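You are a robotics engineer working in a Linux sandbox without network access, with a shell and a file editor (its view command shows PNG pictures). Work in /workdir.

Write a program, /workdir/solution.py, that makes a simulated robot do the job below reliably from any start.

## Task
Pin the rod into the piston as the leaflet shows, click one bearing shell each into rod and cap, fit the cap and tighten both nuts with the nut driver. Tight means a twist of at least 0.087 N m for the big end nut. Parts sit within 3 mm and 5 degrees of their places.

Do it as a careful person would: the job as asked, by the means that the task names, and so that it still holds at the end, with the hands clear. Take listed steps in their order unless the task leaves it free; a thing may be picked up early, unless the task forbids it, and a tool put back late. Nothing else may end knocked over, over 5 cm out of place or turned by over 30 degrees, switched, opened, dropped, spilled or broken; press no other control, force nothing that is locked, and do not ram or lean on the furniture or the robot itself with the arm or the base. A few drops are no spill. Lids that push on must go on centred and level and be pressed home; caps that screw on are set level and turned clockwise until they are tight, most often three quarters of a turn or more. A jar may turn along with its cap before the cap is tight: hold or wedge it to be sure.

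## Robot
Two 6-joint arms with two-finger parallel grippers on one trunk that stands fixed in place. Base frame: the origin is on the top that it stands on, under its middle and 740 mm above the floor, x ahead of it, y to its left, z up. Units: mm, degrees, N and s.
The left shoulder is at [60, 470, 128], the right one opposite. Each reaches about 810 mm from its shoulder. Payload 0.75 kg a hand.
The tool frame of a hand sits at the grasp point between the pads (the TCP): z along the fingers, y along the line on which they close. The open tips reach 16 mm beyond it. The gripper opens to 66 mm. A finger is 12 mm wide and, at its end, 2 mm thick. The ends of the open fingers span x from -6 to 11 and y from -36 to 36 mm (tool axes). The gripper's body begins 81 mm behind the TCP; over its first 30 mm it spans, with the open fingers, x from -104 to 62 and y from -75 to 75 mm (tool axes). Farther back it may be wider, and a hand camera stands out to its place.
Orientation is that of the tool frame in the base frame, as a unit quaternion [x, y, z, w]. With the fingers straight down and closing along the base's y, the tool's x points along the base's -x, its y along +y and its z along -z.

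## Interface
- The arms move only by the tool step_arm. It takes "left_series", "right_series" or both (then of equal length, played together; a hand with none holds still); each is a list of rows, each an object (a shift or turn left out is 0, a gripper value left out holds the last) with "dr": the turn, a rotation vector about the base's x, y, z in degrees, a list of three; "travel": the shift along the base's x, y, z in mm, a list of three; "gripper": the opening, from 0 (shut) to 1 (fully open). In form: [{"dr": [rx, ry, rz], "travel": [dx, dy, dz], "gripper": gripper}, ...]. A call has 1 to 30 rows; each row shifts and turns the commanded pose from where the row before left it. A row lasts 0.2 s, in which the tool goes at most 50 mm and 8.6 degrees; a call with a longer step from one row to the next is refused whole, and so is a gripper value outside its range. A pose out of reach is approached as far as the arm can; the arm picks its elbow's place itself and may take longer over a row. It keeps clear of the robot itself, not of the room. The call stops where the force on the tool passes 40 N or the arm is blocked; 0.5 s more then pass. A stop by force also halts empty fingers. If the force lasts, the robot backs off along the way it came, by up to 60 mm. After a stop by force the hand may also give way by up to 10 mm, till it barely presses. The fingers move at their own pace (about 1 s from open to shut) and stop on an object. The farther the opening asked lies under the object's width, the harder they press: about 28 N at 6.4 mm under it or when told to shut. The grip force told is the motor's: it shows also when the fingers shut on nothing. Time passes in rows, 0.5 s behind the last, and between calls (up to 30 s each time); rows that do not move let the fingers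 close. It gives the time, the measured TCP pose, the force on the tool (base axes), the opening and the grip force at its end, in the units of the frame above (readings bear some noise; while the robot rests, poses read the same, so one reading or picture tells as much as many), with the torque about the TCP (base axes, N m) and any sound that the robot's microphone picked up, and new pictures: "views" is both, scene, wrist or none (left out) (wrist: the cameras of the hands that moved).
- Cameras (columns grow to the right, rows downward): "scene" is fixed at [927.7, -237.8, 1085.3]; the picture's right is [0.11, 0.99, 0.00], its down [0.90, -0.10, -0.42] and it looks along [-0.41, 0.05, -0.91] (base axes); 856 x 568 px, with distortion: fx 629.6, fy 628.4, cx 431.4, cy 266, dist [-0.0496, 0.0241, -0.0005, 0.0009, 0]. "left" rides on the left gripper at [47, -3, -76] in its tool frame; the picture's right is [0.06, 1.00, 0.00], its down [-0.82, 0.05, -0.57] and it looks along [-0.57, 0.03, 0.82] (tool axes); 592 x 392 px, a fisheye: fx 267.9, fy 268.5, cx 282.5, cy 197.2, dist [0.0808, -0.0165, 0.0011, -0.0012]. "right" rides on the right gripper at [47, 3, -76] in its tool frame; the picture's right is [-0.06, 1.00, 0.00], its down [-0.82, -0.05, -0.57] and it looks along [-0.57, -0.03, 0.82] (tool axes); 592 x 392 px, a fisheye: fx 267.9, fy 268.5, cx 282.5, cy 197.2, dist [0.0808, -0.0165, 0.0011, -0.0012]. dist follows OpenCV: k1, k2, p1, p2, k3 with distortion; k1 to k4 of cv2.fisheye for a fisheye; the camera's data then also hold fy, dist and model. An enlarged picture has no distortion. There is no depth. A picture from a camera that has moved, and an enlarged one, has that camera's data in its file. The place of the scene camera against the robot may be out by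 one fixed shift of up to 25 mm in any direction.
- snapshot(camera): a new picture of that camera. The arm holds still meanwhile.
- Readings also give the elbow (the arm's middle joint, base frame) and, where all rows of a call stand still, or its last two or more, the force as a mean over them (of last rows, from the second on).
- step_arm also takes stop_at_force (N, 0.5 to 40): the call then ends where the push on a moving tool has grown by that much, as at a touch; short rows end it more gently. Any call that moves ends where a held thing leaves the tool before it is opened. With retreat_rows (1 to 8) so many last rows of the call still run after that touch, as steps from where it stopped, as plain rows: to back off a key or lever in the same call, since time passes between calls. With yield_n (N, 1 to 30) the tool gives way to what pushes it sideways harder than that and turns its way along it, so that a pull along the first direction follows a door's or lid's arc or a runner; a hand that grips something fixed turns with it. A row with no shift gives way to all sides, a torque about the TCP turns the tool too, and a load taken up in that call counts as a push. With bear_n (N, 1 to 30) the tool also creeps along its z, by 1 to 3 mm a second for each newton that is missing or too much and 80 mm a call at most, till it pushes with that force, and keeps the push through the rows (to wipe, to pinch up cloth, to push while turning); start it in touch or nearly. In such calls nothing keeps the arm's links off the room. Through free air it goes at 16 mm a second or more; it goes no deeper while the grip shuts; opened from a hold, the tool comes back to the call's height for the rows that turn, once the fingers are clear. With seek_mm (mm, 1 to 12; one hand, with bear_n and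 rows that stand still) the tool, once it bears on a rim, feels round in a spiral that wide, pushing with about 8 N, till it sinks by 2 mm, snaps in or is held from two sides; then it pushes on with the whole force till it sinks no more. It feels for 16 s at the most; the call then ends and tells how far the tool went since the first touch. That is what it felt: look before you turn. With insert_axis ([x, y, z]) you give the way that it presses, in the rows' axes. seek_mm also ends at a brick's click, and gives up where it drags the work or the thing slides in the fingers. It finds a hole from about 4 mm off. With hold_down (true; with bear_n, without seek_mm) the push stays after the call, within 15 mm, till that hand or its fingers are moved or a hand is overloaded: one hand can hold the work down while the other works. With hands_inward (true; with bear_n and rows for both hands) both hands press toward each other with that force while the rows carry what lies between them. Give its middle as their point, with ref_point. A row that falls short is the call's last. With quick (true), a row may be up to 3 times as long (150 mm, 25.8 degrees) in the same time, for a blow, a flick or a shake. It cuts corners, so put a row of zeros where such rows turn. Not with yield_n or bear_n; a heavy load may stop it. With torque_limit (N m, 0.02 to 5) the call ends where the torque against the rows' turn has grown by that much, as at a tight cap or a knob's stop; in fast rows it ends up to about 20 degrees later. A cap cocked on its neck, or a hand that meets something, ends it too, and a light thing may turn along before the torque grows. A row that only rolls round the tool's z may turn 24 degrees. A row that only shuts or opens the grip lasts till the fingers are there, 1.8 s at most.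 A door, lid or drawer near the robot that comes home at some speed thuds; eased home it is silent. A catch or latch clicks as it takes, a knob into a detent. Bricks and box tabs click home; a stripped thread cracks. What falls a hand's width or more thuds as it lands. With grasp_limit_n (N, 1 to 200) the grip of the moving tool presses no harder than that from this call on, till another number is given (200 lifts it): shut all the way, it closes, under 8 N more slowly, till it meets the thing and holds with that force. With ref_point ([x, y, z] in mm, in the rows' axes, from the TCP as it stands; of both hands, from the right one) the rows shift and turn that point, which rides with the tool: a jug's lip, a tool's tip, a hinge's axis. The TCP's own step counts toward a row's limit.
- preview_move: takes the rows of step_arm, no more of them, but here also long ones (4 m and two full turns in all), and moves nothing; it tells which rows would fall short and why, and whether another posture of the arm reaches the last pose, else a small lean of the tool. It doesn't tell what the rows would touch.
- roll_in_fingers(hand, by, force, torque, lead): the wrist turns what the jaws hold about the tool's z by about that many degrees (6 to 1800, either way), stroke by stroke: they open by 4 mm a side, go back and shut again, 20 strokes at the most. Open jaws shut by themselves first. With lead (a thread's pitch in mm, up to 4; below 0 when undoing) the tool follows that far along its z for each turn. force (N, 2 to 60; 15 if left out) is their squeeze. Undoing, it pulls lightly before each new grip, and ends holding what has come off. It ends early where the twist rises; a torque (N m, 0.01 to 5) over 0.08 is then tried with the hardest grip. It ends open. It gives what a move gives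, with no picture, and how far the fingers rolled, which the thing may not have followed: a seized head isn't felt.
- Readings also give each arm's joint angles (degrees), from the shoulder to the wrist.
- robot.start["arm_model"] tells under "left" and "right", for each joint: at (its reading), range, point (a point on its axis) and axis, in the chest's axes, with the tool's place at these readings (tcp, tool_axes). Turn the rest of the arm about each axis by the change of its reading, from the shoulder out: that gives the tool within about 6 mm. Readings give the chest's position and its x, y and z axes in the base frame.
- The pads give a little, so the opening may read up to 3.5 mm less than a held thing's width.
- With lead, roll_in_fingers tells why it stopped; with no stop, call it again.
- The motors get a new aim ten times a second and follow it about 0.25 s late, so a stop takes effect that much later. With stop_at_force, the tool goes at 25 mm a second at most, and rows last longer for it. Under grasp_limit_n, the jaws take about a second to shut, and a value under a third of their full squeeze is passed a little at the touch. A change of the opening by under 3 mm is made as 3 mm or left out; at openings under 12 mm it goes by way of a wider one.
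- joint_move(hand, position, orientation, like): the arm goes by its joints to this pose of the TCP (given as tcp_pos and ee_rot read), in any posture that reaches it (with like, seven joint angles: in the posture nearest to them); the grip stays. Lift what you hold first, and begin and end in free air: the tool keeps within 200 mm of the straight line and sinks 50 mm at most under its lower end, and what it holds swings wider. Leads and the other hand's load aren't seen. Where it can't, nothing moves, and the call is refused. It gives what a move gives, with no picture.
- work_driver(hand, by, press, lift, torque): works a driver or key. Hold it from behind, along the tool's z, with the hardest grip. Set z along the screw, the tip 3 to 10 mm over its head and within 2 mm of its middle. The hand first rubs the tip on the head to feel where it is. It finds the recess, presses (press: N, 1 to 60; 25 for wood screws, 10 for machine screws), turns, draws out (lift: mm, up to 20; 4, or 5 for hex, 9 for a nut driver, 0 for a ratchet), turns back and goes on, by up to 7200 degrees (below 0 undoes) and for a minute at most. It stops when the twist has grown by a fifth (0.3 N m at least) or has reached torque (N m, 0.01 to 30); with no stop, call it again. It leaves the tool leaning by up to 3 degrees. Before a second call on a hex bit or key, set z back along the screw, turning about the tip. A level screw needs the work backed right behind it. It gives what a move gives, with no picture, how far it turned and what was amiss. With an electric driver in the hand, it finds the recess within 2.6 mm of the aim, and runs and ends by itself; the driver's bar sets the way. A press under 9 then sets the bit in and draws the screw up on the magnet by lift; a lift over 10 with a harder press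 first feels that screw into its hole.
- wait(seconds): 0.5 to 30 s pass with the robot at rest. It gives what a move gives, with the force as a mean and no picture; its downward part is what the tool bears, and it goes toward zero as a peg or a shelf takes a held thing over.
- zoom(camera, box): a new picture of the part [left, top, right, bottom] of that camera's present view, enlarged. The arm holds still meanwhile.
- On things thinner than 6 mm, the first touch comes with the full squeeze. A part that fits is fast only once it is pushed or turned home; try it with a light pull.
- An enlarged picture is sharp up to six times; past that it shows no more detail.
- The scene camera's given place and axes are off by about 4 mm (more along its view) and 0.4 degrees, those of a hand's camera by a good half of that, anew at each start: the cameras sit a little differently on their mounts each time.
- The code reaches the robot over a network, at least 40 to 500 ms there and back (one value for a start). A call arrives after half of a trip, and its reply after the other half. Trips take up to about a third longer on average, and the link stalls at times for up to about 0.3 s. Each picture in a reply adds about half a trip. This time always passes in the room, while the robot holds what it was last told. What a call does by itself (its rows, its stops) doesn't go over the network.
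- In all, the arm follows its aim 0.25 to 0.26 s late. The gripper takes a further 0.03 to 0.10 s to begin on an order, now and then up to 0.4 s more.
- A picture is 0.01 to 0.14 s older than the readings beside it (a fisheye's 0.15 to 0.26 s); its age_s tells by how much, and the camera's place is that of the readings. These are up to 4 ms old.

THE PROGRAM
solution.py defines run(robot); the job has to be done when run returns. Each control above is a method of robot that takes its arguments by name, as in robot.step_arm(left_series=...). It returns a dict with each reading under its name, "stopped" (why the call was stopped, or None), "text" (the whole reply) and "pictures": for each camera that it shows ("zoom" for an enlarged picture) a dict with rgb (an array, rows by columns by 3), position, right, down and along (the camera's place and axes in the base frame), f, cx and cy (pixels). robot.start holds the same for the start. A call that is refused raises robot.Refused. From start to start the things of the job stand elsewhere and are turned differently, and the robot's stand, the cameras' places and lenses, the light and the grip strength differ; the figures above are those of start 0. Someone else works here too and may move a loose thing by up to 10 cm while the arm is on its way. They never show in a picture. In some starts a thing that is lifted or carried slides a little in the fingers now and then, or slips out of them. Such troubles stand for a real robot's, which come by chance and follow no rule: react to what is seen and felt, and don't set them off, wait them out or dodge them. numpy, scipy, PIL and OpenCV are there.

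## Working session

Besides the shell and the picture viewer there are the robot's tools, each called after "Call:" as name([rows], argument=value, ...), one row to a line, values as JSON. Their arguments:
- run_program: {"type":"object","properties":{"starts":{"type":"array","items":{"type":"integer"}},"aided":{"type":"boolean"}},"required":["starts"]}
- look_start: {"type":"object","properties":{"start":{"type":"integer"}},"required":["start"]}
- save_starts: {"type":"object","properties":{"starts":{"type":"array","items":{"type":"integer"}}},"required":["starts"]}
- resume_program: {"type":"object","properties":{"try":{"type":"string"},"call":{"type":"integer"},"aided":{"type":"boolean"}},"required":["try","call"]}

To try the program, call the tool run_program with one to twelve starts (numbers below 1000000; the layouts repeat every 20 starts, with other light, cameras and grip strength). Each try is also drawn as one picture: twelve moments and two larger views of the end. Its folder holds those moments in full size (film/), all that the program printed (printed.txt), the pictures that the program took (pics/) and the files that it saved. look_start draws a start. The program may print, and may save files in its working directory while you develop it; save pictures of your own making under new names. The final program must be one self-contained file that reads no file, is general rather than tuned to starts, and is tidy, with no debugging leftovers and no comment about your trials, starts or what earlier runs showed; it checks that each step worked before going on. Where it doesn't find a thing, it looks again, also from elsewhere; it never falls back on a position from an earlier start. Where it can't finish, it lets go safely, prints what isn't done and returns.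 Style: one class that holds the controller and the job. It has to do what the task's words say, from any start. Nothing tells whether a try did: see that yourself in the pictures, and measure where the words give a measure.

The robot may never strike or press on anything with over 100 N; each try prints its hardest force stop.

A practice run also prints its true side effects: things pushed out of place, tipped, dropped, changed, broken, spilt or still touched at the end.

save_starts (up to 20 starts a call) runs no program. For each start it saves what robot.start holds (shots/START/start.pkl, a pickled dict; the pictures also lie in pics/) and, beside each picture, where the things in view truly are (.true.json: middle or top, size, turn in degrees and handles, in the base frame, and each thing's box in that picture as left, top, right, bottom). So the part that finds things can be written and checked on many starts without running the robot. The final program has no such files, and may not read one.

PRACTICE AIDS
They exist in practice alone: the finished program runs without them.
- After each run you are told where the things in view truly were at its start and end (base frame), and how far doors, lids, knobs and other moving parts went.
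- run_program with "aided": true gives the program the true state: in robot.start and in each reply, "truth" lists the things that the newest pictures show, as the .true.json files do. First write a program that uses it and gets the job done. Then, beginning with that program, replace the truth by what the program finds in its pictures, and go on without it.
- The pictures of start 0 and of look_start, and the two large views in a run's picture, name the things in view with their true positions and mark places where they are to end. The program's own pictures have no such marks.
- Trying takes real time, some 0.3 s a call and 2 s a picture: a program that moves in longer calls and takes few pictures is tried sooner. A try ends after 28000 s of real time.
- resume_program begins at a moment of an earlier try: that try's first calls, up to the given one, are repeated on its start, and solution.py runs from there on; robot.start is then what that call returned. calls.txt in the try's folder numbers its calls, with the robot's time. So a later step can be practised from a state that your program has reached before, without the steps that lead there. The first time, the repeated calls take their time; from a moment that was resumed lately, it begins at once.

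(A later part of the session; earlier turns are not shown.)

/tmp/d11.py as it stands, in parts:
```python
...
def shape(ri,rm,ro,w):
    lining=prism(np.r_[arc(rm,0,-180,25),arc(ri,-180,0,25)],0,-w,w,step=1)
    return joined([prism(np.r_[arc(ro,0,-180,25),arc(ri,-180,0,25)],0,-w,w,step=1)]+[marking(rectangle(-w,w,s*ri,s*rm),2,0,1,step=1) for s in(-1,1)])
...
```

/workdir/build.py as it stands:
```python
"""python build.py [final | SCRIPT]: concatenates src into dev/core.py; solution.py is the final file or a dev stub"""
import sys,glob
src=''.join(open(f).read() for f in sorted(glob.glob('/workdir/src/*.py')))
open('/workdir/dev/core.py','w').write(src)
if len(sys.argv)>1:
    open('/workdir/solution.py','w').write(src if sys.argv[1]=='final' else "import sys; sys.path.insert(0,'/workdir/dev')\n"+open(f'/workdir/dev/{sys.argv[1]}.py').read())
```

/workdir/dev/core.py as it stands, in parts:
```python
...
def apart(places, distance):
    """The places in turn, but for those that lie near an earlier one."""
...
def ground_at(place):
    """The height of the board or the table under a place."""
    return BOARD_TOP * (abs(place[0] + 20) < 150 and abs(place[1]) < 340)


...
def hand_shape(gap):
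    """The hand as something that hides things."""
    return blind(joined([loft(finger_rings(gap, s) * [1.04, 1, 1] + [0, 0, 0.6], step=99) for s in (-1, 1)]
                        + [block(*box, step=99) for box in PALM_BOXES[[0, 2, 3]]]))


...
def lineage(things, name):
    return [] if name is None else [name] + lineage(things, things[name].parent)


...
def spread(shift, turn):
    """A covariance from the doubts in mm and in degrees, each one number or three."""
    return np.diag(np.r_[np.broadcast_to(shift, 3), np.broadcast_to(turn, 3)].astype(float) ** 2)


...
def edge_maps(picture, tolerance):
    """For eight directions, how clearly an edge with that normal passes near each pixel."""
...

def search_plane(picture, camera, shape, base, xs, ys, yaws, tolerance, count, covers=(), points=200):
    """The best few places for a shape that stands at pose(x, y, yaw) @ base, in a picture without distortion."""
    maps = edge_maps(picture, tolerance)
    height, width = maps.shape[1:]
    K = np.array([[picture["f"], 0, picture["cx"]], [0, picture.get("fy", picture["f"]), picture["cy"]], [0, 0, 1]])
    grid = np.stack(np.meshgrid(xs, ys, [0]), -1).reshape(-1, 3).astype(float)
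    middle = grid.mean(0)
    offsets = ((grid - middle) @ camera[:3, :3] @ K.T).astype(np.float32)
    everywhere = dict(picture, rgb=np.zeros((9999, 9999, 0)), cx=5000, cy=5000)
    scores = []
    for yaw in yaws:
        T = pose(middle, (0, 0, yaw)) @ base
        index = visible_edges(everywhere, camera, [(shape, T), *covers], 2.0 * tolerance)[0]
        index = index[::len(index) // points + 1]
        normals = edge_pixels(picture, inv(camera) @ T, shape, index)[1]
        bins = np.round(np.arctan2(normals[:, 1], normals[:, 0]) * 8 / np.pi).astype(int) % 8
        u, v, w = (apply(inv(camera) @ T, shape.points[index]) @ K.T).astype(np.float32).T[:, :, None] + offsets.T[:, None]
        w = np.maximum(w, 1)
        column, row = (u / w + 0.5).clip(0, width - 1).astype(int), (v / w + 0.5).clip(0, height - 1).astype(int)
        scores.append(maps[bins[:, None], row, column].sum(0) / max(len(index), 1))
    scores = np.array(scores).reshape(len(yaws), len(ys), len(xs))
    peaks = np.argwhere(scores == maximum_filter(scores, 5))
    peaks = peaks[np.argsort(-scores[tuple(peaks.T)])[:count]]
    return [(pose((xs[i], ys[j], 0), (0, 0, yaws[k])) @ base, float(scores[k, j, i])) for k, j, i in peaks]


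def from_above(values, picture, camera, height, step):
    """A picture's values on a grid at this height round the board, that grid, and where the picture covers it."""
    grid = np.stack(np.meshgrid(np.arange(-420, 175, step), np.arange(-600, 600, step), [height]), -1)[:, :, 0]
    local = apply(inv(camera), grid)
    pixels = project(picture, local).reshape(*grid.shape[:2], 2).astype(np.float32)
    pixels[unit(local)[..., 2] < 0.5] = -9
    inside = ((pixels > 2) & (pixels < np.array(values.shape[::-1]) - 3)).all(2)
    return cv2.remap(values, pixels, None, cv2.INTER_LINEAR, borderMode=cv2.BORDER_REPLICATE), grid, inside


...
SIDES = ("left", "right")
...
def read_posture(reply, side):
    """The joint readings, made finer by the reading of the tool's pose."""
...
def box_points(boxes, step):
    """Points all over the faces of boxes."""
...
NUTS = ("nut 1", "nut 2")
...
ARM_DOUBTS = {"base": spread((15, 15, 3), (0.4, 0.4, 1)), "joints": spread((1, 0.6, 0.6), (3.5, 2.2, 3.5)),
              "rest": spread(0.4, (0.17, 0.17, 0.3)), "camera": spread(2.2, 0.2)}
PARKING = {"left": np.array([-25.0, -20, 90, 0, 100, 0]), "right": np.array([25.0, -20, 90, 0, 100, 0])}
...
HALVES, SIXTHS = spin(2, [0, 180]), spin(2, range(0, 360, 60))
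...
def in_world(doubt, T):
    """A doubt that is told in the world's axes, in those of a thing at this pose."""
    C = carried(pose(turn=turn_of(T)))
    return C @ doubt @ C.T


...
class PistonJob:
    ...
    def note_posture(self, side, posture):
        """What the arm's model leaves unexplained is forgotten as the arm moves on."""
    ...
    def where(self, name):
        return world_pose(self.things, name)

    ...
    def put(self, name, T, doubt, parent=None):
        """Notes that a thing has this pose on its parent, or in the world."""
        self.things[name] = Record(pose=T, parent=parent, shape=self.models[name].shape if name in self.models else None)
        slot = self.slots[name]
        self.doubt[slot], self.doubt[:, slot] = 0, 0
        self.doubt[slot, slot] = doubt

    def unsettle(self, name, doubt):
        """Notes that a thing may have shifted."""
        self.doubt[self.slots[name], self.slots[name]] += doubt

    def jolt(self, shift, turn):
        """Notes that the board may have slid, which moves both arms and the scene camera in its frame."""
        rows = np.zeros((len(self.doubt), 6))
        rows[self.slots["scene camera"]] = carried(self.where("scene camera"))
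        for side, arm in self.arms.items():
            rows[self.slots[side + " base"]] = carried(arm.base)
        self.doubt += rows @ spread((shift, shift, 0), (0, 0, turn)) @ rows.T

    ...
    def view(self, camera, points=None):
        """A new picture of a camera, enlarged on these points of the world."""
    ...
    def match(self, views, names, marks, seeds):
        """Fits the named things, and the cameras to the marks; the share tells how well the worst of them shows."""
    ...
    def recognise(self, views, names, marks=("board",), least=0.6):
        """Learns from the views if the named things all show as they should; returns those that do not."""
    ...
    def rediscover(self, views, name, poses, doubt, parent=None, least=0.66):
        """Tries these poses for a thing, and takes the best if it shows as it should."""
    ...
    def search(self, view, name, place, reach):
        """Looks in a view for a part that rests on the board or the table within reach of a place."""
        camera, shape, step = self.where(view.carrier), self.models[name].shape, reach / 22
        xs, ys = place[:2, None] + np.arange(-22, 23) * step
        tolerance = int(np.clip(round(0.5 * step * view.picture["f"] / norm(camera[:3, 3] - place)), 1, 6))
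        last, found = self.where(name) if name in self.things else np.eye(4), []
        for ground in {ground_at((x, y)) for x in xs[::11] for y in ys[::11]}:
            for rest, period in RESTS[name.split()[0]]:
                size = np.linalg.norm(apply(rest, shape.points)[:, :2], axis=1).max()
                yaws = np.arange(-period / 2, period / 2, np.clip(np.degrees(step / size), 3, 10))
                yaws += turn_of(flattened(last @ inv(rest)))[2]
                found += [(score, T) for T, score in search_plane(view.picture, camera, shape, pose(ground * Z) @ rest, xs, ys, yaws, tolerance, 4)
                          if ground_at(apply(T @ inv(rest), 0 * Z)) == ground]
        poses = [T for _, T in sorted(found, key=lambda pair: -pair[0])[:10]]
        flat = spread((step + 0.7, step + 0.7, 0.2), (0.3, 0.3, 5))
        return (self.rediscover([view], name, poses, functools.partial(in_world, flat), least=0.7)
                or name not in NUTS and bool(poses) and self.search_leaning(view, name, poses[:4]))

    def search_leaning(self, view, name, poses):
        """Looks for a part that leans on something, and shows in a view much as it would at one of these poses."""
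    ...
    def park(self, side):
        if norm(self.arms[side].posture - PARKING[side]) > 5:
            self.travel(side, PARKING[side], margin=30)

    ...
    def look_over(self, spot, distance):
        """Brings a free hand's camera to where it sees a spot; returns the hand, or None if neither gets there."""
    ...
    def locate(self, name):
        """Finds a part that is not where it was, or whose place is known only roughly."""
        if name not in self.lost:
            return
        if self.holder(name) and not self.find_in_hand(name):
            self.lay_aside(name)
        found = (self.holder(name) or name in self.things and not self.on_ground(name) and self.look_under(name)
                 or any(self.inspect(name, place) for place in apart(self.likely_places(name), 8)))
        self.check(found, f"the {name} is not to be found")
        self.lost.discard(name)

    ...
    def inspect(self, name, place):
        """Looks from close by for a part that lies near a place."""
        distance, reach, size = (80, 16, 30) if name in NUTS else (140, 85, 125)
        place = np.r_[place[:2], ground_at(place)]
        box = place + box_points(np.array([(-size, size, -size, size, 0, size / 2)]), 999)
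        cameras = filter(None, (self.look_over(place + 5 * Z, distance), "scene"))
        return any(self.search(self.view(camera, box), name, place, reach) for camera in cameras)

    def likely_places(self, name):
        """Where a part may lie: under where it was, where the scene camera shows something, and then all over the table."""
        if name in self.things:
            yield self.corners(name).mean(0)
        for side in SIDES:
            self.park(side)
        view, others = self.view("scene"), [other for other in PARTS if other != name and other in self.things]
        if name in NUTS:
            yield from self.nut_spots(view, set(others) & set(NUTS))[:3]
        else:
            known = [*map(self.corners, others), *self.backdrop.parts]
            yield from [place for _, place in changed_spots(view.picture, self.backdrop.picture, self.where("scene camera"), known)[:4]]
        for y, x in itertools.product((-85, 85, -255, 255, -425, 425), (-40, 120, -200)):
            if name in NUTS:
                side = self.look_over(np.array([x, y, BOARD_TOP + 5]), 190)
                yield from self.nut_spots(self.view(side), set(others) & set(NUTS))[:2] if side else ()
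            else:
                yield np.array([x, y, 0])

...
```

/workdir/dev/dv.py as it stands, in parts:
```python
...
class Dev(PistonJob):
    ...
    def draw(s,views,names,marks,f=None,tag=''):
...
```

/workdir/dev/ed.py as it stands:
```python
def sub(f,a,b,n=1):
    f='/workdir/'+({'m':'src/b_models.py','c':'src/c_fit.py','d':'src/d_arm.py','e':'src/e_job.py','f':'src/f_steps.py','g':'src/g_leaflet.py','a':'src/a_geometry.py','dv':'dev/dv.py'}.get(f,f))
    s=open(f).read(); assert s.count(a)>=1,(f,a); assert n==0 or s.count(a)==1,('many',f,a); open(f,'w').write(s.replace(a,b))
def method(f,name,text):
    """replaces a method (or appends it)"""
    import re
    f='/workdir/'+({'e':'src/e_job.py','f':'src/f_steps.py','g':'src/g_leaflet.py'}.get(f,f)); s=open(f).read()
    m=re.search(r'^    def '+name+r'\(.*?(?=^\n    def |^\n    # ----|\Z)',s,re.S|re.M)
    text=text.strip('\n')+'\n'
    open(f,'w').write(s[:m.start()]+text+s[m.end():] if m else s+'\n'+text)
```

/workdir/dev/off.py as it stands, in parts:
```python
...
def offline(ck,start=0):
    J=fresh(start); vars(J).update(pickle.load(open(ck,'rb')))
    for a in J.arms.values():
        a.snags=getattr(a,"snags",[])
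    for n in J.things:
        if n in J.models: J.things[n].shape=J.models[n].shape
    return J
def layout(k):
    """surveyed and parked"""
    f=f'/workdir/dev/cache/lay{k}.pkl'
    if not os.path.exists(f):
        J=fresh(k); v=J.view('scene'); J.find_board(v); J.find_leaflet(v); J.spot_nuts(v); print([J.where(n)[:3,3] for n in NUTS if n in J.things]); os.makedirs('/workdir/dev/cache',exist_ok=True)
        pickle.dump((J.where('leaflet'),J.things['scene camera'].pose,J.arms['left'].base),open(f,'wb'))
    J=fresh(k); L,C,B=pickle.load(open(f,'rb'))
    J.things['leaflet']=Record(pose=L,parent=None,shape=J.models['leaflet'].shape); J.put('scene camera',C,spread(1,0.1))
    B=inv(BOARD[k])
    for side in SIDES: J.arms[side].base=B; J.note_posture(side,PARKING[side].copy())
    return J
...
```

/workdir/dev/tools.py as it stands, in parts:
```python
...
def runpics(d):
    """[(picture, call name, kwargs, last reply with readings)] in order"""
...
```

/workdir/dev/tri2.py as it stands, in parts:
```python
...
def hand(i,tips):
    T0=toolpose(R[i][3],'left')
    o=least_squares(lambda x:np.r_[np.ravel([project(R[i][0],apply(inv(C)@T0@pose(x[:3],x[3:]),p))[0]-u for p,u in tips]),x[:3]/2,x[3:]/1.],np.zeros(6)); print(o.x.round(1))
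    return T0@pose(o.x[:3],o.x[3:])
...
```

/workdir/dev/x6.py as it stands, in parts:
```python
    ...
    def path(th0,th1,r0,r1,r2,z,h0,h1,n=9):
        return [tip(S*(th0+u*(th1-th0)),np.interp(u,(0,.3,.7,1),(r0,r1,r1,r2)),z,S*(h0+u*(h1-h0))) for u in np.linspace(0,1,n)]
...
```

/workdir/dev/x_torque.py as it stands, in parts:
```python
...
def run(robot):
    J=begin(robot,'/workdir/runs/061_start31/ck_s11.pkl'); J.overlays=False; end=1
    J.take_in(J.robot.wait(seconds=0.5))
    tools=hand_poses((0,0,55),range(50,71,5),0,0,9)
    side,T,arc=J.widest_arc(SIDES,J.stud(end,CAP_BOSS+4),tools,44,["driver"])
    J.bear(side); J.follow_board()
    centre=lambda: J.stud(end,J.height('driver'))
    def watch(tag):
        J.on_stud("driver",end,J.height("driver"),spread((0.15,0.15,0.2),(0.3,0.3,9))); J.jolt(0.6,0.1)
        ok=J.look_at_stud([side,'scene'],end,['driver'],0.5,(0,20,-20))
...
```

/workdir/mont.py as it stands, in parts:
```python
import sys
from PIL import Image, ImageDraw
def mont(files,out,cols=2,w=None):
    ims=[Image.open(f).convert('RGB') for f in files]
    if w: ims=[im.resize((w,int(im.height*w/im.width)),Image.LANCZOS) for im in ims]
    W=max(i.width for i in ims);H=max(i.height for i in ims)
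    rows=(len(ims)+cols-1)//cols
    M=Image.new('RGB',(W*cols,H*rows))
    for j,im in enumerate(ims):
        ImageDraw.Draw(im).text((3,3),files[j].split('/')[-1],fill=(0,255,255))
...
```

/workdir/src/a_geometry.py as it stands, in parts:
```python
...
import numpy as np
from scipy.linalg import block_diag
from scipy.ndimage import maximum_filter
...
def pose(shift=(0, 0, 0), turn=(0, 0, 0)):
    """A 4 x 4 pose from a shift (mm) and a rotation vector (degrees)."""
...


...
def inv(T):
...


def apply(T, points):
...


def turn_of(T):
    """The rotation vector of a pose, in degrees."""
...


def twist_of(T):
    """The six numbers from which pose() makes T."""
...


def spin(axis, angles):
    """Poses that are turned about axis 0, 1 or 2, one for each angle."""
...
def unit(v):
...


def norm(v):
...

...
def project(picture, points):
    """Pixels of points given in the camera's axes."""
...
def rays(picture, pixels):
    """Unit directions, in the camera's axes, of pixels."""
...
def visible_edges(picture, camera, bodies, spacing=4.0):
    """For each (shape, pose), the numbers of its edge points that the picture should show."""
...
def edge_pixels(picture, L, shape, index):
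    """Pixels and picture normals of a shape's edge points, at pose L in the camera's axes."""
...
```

```bash
cd /workdir/dev; python - <<'E'
from ed import *
sub('a','from scipy.linalg import','from numpy.lib.stride_tricks import sliding_window_view\nfrom scipy.linalg import')
sub('c','''    for yaw in yaws:
        T = pose(middle, (0, 0, yaw)) @ base
        index = visible_edges(everywhere, camera, [(shape, T), *covers], 2.0 * tolerance)[0]
        index = index[::len(index) // points + 1]
        normals = edge_pixels(picture, inv(camera) @ T, shape, index)[1]
        bins = np.round(np.arctan2(normals[:, 1], normals[:, 0]) * 8 / np.pi).astype(int) % 8
''','''    for yaw in yaws:
        T = pose(middle, (0, 0, yaw)) @ base
        index = visible_edges(boundless(picture), camera, [(shape, T), *covers], 2.0 * tolerance)[0]
        index = index[::len(index) // points + 1]
        bins = direction_bins(edge_pixels(picture, inv(camera) @ T, shape, index)[1])
''')
sub('c','''    everywhere = dict(picture, rgb=np.zeros((9999, 9999, 0)), cx=5000, cy=5000)
''','')
sub('c','''def search_plane(''','''def direction_bins(normals):
    return np.round(np.arctan2(normals[:, 1], normals[:, 0]) * 8 / np.pi).astype(int) % 8


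def boundless(picture):
    """A picture of the same camera that has no borders."""
    return dict(picture, rgb=np.zeros((9999, 9999, 0)), cx=5000, cy=5000)


def search_plane(''')
sub('c','''def from_above(''','''def search_space(picture, camera, shape, place, reach, count, known):
    """The best few poses, turned any way, for a shape that lies or leans within reach of a place on the ground.

    The edges of the known (shape, pose) pairs do not count.
    """
    middle, sight = (shape.points.min(0) + shape.points.max(0)) / 2, camera[:3, 3] - place
    scale = picture["f"] / norm(sight)
    step = max(round(np.linalg.norm(shape.points - middle, axis=1).max() / 14 * scale), 2)
    maps, wide = edge_maps(picture, step // 2), int(reach * scale / step)
    for (other, T), index in zip(known, visible_edges(picture, camera, known, 1.0)):
        pixels, normals = edge_pixels(picture, inv(camera) @ T, other, index)
        for way, (column, row) in zip(direction_bins(normals), pixels.astype(int)):
            patch = maps[way, max(row - step, 0):row + step, max(column - step, 0):column + step]
            np.minimum(patch, 0.1, out=patch)
    maps = np.pad(maps[:, ::step, ::step], [(0, 0), (wide, wide), (wide, wide)])
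    windows, found = sliding_window_view((100 * maps).astype(np.int16), (2 * wide + 1,) * 2, (1, 2)), []
    facing, rolls = pose(turn=np.degrees(np.cross(Z, unit(sight)))), spin(2, range(0, 360, 8))
    for k in range(500):
        turn = spin(1, np.degrees(np.arccos(1 - (k + 0.5) / 250))) @ spin(2, 137.5 * k) @ pose(-middle)
        index = visible_edges(boundless(picture), camera, [(shape, pose(place) @ facing @ turn)], step)[0]
        some = index[::len(index) // 70 + 1]
        for T in facing @ rolls @ turn:
            centre = place + (8 - apply(T, shape.points[some])[:, 2].min()) * Z
            pixels, normals = edge_pixels(picture, inv(camera) @ pose(centre) @ T, shape, some)
            columns, rows = np.round(pixels / step).astype(int).clip(0, np.array(windows.shape[2:0:-1]) - 1).T
            sums = windows[direction_bins(normals), rows, columns].sum(0, np.int16)
            found.append((sums.max() / len(some) * len(index) ** 0.4, sums.argmax(), centre, T))
    out = []
    for _, peak, centre, T in sorted(found, key=lambda row: -row[0])[:25 * count]:
        shift = (np.array(divmod(peak, 2 * wide + 1))[::-1] - wide) * step
        ray = camera[:3, :3] @ rays(picture, project(picture, apply(inv(camera), centre)) + shift)[0]
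        T = pose(camera[:3, 3] + ray * (centre - camera[:3, 3])[2] / ray[2]) @ T
        if all(norm(apply(T - other, middle)) > 12 or norm(turn_of(inv(other) @ T)) > 20 for other in out):
            out.append(T)
    return out[:count]


def from_above(''')
E
cd ..; python build.py; sed -n 37,40p src/a_geometry.py; cat > /tmp/p32.py <<'E'
import sys; sys.path.insert(0,'/workdir/dev')
from off import *
def test(run,name,after,place,ck='s1'):
    d='/workdir/runs/'+run; J=offline(d+'/ck_'+ck+'.pkl'); J.overlays=False; J.time_limit=9999
    place=np.array([*place,ground_at(place)],float); C=J.where('scene camera')
    for p,n,kw,last in runpics(d):
        if p['call']>=after and p['cam']=='scene' and n=='zoom':
            px=project(p,apply(inv(C),place+40*Z))[0]
            if (px>100).all() and (px<np.array(p['rgb'].shape[1::-1])-100).all() and p['f']<2200 and p['f']>1500: break
    for s in SIDES: J.note_posture(s,PARKING[s].copy())
    v=Record(picture=p,carrier='scene camera',mount=np.eye(4)); J.things.pop(name,None); J.jolt(3,0.5); J.recognise([v],()); C=J.where('scene camera')
    known=[(t.shape,J.where(n)) for n,t in J.things.items() if t.shape is not None and n!=name]
    t=time.time(); P=search_space(p,C,J.models[name].shape,place,85,30,known); print(run,name,'call',p['call'],'f',p['f'],f'{time.time()-t:.1f}s',len(P))
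    ray=unit(C[:3,3]-place); D=spread(3,5); D[:3,:3]+=np.outer(ray,ray)*144
    R=[]; t=time.time()
    for T in P:
        J.put(name,T,in_world(D,T)); r=J.match([v],[name],('board',),1); R.append((r.share*np.sqrt(r.match.get(name,(0,0))[1]),r.share,len(R),r.poses[name]))
    R.sort(key=lambda r:-r[0]); print(f'{time.time()-t:.1f}s')
    for r in R[:4]: print('  %.1f %.2f #%d'%r[:3],twist_of(r[3]))
    J.put(name,R[0][3],spread(1,1)); J.draw([v],[name],('board',),None,'_'+run+name)
for a in eval(sys.argv[1]): test(*a)
E
rm -f /tmp/look_*; python /tmp/p32.py "[('064_start45','rod',184,(-42,-162)),('063_start17','rod',112,(-70,-160))]" | grep -v "^look\|^   "
```

```text
def apply(T, points):
    return np.asarray(points, float) @ T[:3, :3].T + T[:3, 3]

064_start45 rod call 312 f 1558.7 3.5s 30
1.1s
  6.7 0.64 #4 [ -97.03 -183.    146.83   16.57    0.86  -81.09]
  6.3 0.57 #1 [ -96.74 -183.45  146.84    4.17  -18.21   97.34]
  5.1 0.60 #14 [-120.5  -170.56   24.78 -133.1   114.94    9.38]
  4.9 0.49 #8 [-104.23 -182.82  138.3    -9.25  -28.77   98.4 ]
063_start17 rod call 119 f 1603.7 3.5s 30
1.2s
  10.4 0.71 #0 [-164.69 -116.61  156.85   -8.93   25.96  175.87]
  7.1 0.55 #1 [-172.09 -110.46  149.72  -22.61  -12.04   -2.49]
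  5.7 0.48 #26 [-157.04 -121.83  158.26   -6.93    7.54    0.42]
  4.7 0.42 #5 [-186.68  -96.65  131.19  -32.17  -18.43    2.07]
```

```bash
cd /workdir; python mont.py pics/m.png 1 1500 /tmp/look_*
```

```text
(no output)
```

View /workdir/pics/m.png

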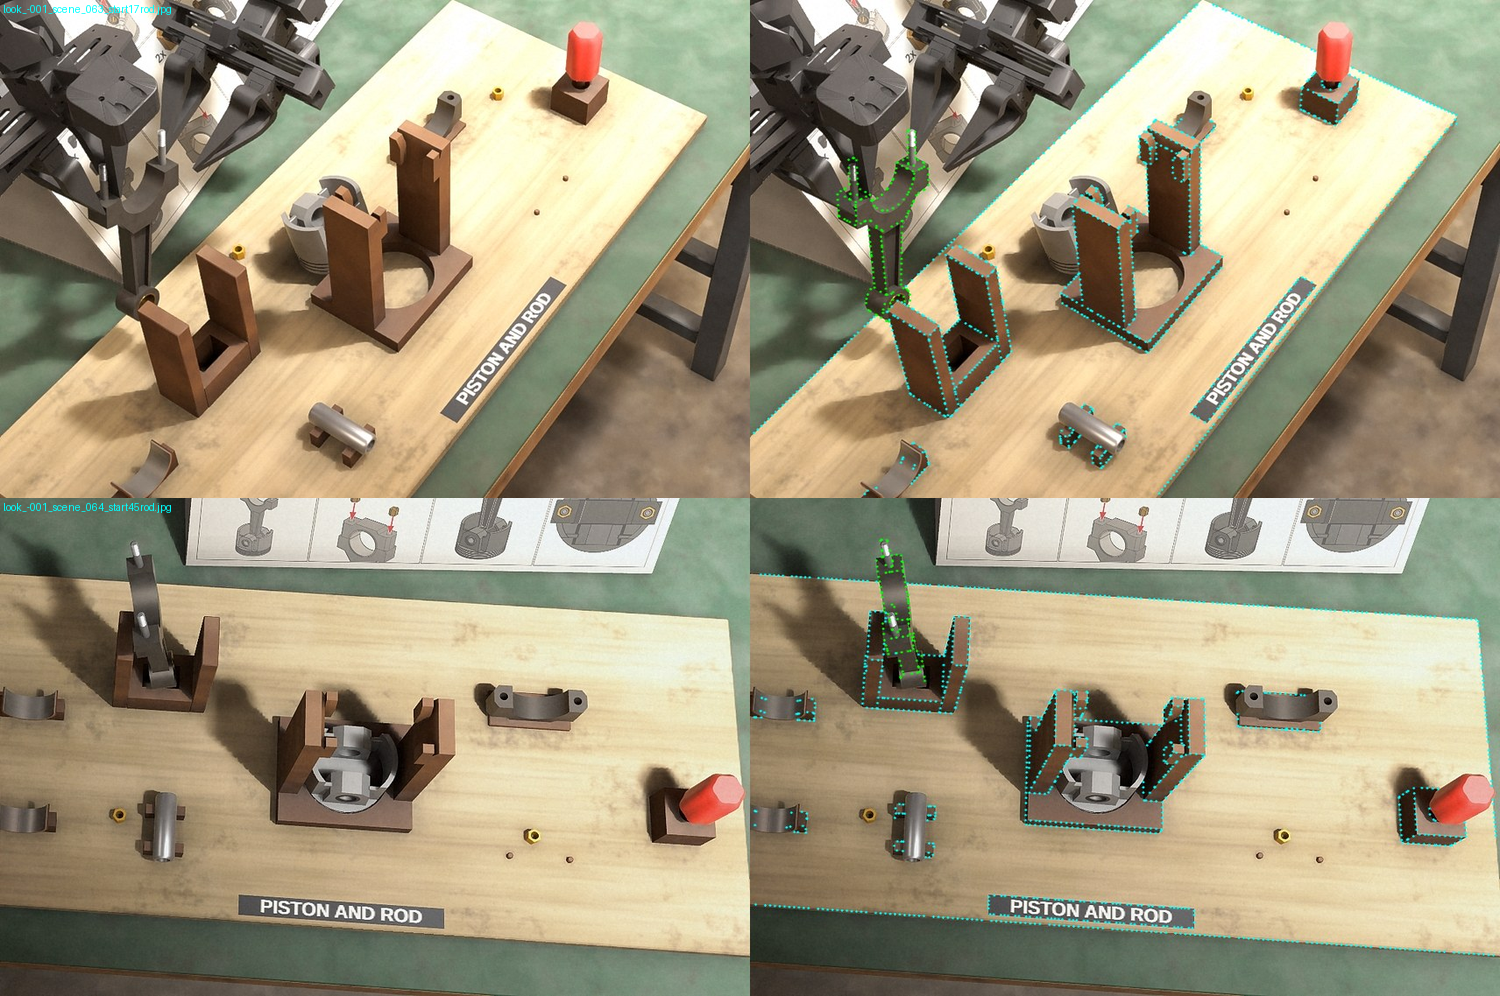

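```bash
cd /workdir; rm -f /tmp/look_*; sed -i "s/p\['f'\]<2200 and p\['f'\]>1500/p['f']>1400/" /tmp/p32.py; python /tmp/p32.py "[('063_start13','piston',58,(-55,0)),('063_start6','driver',283,(10,290)),('063_start10','driver',340,(-300,200)),('063_start3','piston',56,(-55,0)),('063_start2','cap',285,(4,97)),('064_start28','cap',465,(-120,40),'s7'),('064_start23','shell 2',360,(-12,-280),'s5'),('064_start96','pin',289,(-125,-200),'s3')]" | grep -v "^look\|^   "; python mont.py pics/m.png 2 900 /tmp/look_*
```

```text
063_start13 piston call 72 f 3245.1 4.1s 30
4.4s
  16.1 0.77 #1 [-59.57  -1.75   9.12 -23.25  -0.71 174.14]
  16.0 0.77 #0 [-59.53  -1.7    9.2    0.47 -15.21  -4.31]
  7.8 0.48 #2 [ -59.6    -1.57    9.27   23.23   -0.63 -175.67]
  6.8 0.43 #7 [-60.63  -2.76   7.49  -2.12 -14.67  14.32]
063_start6 driver call 293 f 3501.4 3.0s 30
3.4s
  11.2 0.80 #14 [   4.21  287.49   64.41  -62.12 -100.72   75.12]
  11.1 0.79 #28 [  1.62 291.17  52.66  45.3  -93.14  -1.55]
  10.9 0.78 #13 [  4.39 287.25  65.2  114.82 -26.27 -71.25]
  10.8 0.77 #11 [  4.61 286.9   66.15 -85.16 -91.82  86.83]
063_start10 driver call 495 f 623.0 4.5s 30
2.5s
  3.6 0.86 #16 [-300.34  196.35   64.94 -107.4    98.9   -62.25]
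  3.4 0.84 #7 [-299.7   196.23   65.89  138.18   39.99   54.51]
  2.4 1.00 #22 [-267.33  187.18    8.94   16.78   -2.23 -112.7 ]
  2.3 0.67 #11 [-349.77  207.56   79.52   87.99  111.92   19.71]
063_start3 piston call 64 f 1482.0 4.1s 30
1.2s
  14.3 0.92 #1 [-58.1    1.61   8.16   0.27 -15.55  -2.99]
  14.3 0.90 #0 [-57.22   0.86  10.25 -24.51  -0.77 175.3 ]
  6.5 0.53 #2 [-61.77   7.43  11.77  10.09  -9.03 -11.42]
  5.5 0.49 #5 [ -64.55    5.52    7.93   10.72    6.02 -164.95]
063_start2 cap call 293 f 1741.5 3.2s 30
1.1s
  8.8 0.86 #1 [ -4.19 103.14  52.87   7.17  -0.52 -33.28]
  8.7 0.86 #0 [ -4.84 103.72  50.5   -1.1   -8.13 146.84]
  6.8 0.74 #5 [ -2.9  104.52  57.87   4.43  23.54 151.04]
  6.6 0.74 #6 [ -2.29 104.5   55.72 -12.23   4.5  -27.01]Traceback (most recent call last):
  File "/tmp/p32.py", line 21, in <module>
    for a in eval(sys.argv[1]): test(*a)
                                ~~~~^^^^
  File "/tmp/p32.py", line 11, in test
    v=Record(picture=p,carrier='scene camera',mount=np.eye(4)); J.things.pop(name,None); J.jolt(3,0.5); J.recognise([v],()); C=J.where('scene camera')
                                                                                                        ~~~~~~~~~~~^^^^^^^^
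  File "/workdir/dev/dv.py", line 32, in recognise
    t=time.process_time(); ok=super().recognise(views,names,marks,**o); f=s.last_fit
                              ~~~~~~~~~~~~~~~~~^^^^^^^^^^^^^^^^^^^^^^^
  File "/workdir/dev/core.py", line 1421, in recognise
    result = self.match(views, names, marks, 6)
  File "/workdir/dev/dv.py", line 21, in match
    s.last_fit=super().match(*a,**o); return s.last_fit
               ~~~~~~~~~~~~~^^^^^^^^
  File "/workdir/dev/core.py", line 1409, in match
    result = fit(views, self.things, free, prior, {*names, *marks}, seed)
  File "/workdir/dev/core.py", line 600, in fit
    rows = edge_rows(views, things, free, used, 4.0)
  File "/workdir/dev/core.py", line 534, in edge_rows
    places = {name: world_pose(things, name) for name in things}
                    ~~~~~~~~~~^^^^^^^^^^^^^^
  File "/workdir/dev/core.py", line 515, in world_pose
    return functools.reduce(np.matmul, [things[n].pose for n in lineage(things, name)[::-1]], np.eye(4))
                                                                ~~~~~~~^^^^^^^^^^^^^^
  File "/workdir/dev/core.py", line 511, in lineage
    return [] if name is None else [name] + lineage(things, things[name].parent)
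                                            ~~~~~~~^^^^^^^^^^^^^^^^^^^^^^^^^^^^^
  File "/workdir/dev/core.py", line 511, in lineage
    return [] if name is None else [name] + lineage(things, things[name].parent)
                                                            ~~~~~~^^^^^^
KeyError: 'cap'
```

```bash
cd /workdir/dev; python - <<'E'
from ed import *
import re
sub('e','''        return (self.rediscover([view], name, poses, functools.partial(in_world, flat), least=0.7)
                or name not in NUTS and bool(poses) and self.search_leaning(view, name, poses[:4]))
''','''        return self.rediscover([view], name, poses, functools.partial(in_world, flat), least=0.7)
''')
method('e','search_leaning','''    def guess_poses(self, view, name, place):
        """The few poses, turned any way, at which a part near a place suits a view best; their depth is unsure."""
        camera, last, found = self.where(view.carrier), self.where(name), []
        known = [(thing.shape, self.where(other)) for other, thing in self.things.items()
                 if thing.shape is not None and name not in lineage(self.things, other)]
        doubt = spread(3, 5) + block_diag(144 * np.outer(*[unit(camera[:3, 3] - place)] * 2), np.zeros((3, 3)))
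        for T in search_space(view.picture, camera, self.models[name].shape, place, 85, 30, known):
            self.put(name, T, in_world(doubt, T))
            result = self.match([view], [name], ("board",), 1)
            if result.share > 0.52:
                T = min(result.poses[name] @ HALVES, key=lambda T: norm(turn_of(inv(last) @ T)))
                found.append((result.share * np.sqrt(result.match[name][1]), T))
        self.put(name, last, spread(1, 1))
        return [T for _, T in sorted(found, key=lambda pair: -pair[0])[:4]]
''')
sub('f','''                 or any(self.inspect(name, place) for place in apart(self.likely_places(name), 8)))''',
'''                 or any(self.inspect(name, place) or name not in NUTS and self.inspect_leaning(name, place)
                        for place in apart(self.likely_places(name), 8)))''')
sub('f','''    def likely_places(self, name):''','''    def inspect_leaning(self, name, place):
        """Looks for a part that leans on something near a place: first from above, then for its depth from a hand."""
        for side in SIDES:
            self.park(side)
        place, last = np.r_[place[:2], ground_at(place)], self.where(name)
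        box = place + box_points(np.array([(-130, 130, -130, 130, 0, 120)]), 999)
        guesses = self.guess_poses(self.view("scene", box), name, place)
        if not guesses:
            return False
        ray = unit(self.where("scene camera")[:3, 3] - place)
        self.put(name, pose(15 * ray) @ guesses[0], spread(1, 1))
        corners = np.r_[self.corners(name) - 35 * ray, self.corners(name) + 35 * ray]
        side = self.look_over(corners.mean(0), 150)
        views = [self.view(camera, corners) for camera in (side, "scene") if camera]
        self.put(name, last, spread(1, 1))
        poses = [pose(shift * ray) @ T for T in guesses for shift in range(-24, 61, 12)]
        return bool(side) and self.rediscover(views, name, poses, functools.partial(in_world, spread(4.5, 5)), least=0.68)

    def likely_places(self, name):''')
E
cd ..; python build.py; cat > /tmp/p33.py <<'E'
import sys; sys.path.insert(0,'/workdir/dev')
from off import *
def test(run,name,scene,hand,place,ck='s1'):
    d='/workdir/runs/'+run; J=offline(d+'/ck_'+ck+'.pkl'); J.overlays=False; J.time_limit=9999
    P={p['call']:(p,n,kw,last) for p,n,kw,last in runpics(d) if p['call'] in (scene,hand,hand-1)}
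    rec=lambda k:Record(picture=P[k][0],carrier=P[k][0]['cam']+' camera',mount=np.eye(4))
    side=P[hand][0]['cam']; last=P[hand][3]; J.lost.add(name); J.jolt(3,0.5); J.recognise([rec(scene)],())
    for s in SIDES: J.note_posture(s,read_posture(last,s)); J.arms[s].gap=last[s+'_finger_gap']; J.things[s].shape=hand_shape(round(J.arms[s].gap))
    J.unsettle(side+' rest',3*ARM_DOUBTS['rest']); J.recognise([rec(hand-1 if hand-1 in P else hand)],())
    J.park=lambda s:0; J.look_over=lambda *a:side; J.view=lambda c,pts=None: rec(scene if c=='scene' else hand)
    t=time.time(); ok=J.inspect_leaning(name,np.array(place,float)); print(run,ok,twist_of(J.where(name)),f'{time.time()-t:.1f}s')
    if ok: print(J.match([rec(scene),rec(hand)],[name],('board',),1).match)
    J.draw([rec(scene),rec(hand)],[name],('board',),None,'_'+run)
for a in eval(sys.argv[1]): test(*a)
E
rm -f /tmp/look_*; grep -E "^\[(19[0-9]|2[0-9][0-9]) .*(inspect|rediscover)" runs/064_start45/log.txt | awk '{print $1,$3,$5,$6,$7,$8}' | uniq | tr '\n' ' ' | cut -c1-900; python /tmp/p33.py "[('064_start45','rod',193,197,(-42,-162),'s2'),('064_start45','rod',193,192,(-42,-162),'s2'),('063_start13','piston',72,71,(-55,0)),('063_start6','driver',293,292,(10,290))]"
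```

```text
[192 rediscover False 0.4s   [192 rediscover False 3.2s   [193 rediscover False 0.3s   [193 rediscover False 3.6s   [193 inspect [-168 -180 20]  [197 rediscover False 0.2s   [197 rediscover False 1.5s   [198 rediscover False 0.2s   [198 rediscover False 1.9s   [198 inspect [-420 414 20]  [203 rediscover False 0.2s   [203 rediscover False 1.8s   [204 rediscover False 0.4s   [204 rediscover False 2.8s   [204 inspect [-420 360 20]  [208 rediscover False 0.2s   [208 rediscover False 1.7s   [209 rediscover False 0.1s   [209 rediscover False 1.0s   [209 inspect [-40 -85 0]  [213 rediscover False 0.1s   [213 rediscover False 1.2s   [214 rediscover False 0.5s   [214 rediscover False 3.8s   [214 inspect [120 -85 0]  [219 rediscover False 0.3s   [219 rediscover False 2.9s   [220 rediscover False 0.6s   [220 rediscover False 4.1s   [220 inspect [-200 -85 0]  [226 rediscover False 0.3s   [226 redisc
look scene ok board:0.84/368 0.1s
look right ok board:0.70/373 1.0s
      right [ 1.11 -0.18 -0.35 -0.13 -0.28  0.06]
rediscover rod True [-12.96 -23.67  20.85  13.22   3.54 -81.82] 7.5s
064_start45 True [ -82.96 -183.67  172.45   13.22    3.54  -81.82] 10.8s
{'rod': (0.87117903930131, 399), 'board': (0.855715871254162, 771)}
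look scene ok board:0.84/368 0.1s
look right ok board:0.85/281 0.2s
      right [ 1.54 -0.33 -1.41 -0.21 -0.1  -0.02]
rediscover rod True [-12.85 -23.69  21.11  13.32   3.53 -81.81] 6.0s
064_start45 True [ -82.85 -183.69  172.71   13.32    3.53  -81.81] 10.1s
{'rod': (0.8706624605678234, 276), 'board': (0.8357615894039735, 631)}
look scene ok board:0.87/864 0.2s
look left ok board:0.85/621 0.2s
rediscover piston True [-59.32  -1.3    9.84   0.5  -15.15  -4.25] 13.5s
063_start13 True [-59.32  -1.3    9.84   0.5  -15.15  -4.25] 14.9s
{'board': (0.8992576882290562, 1696), 'piston': (0.8129890453834115, 1039)}
look scene ok board:0.96/208 0.1s
look left ok board:0.84/134 0.1s
      left [ 0.37 -1.08  0.35 -0.   -0.21 -0.08]
rediscover driver True [ -17.93   11.08   38.68   -6.15 -108.59   37.7 ] 12.8s
063_start6 True [   2.07  291.08   53.68   -6.15 -108.59   37.7 ] 12.5s
{'board': (0.9799498746867168, 391), 'driver': (0.7296037296037297, 313)}
```

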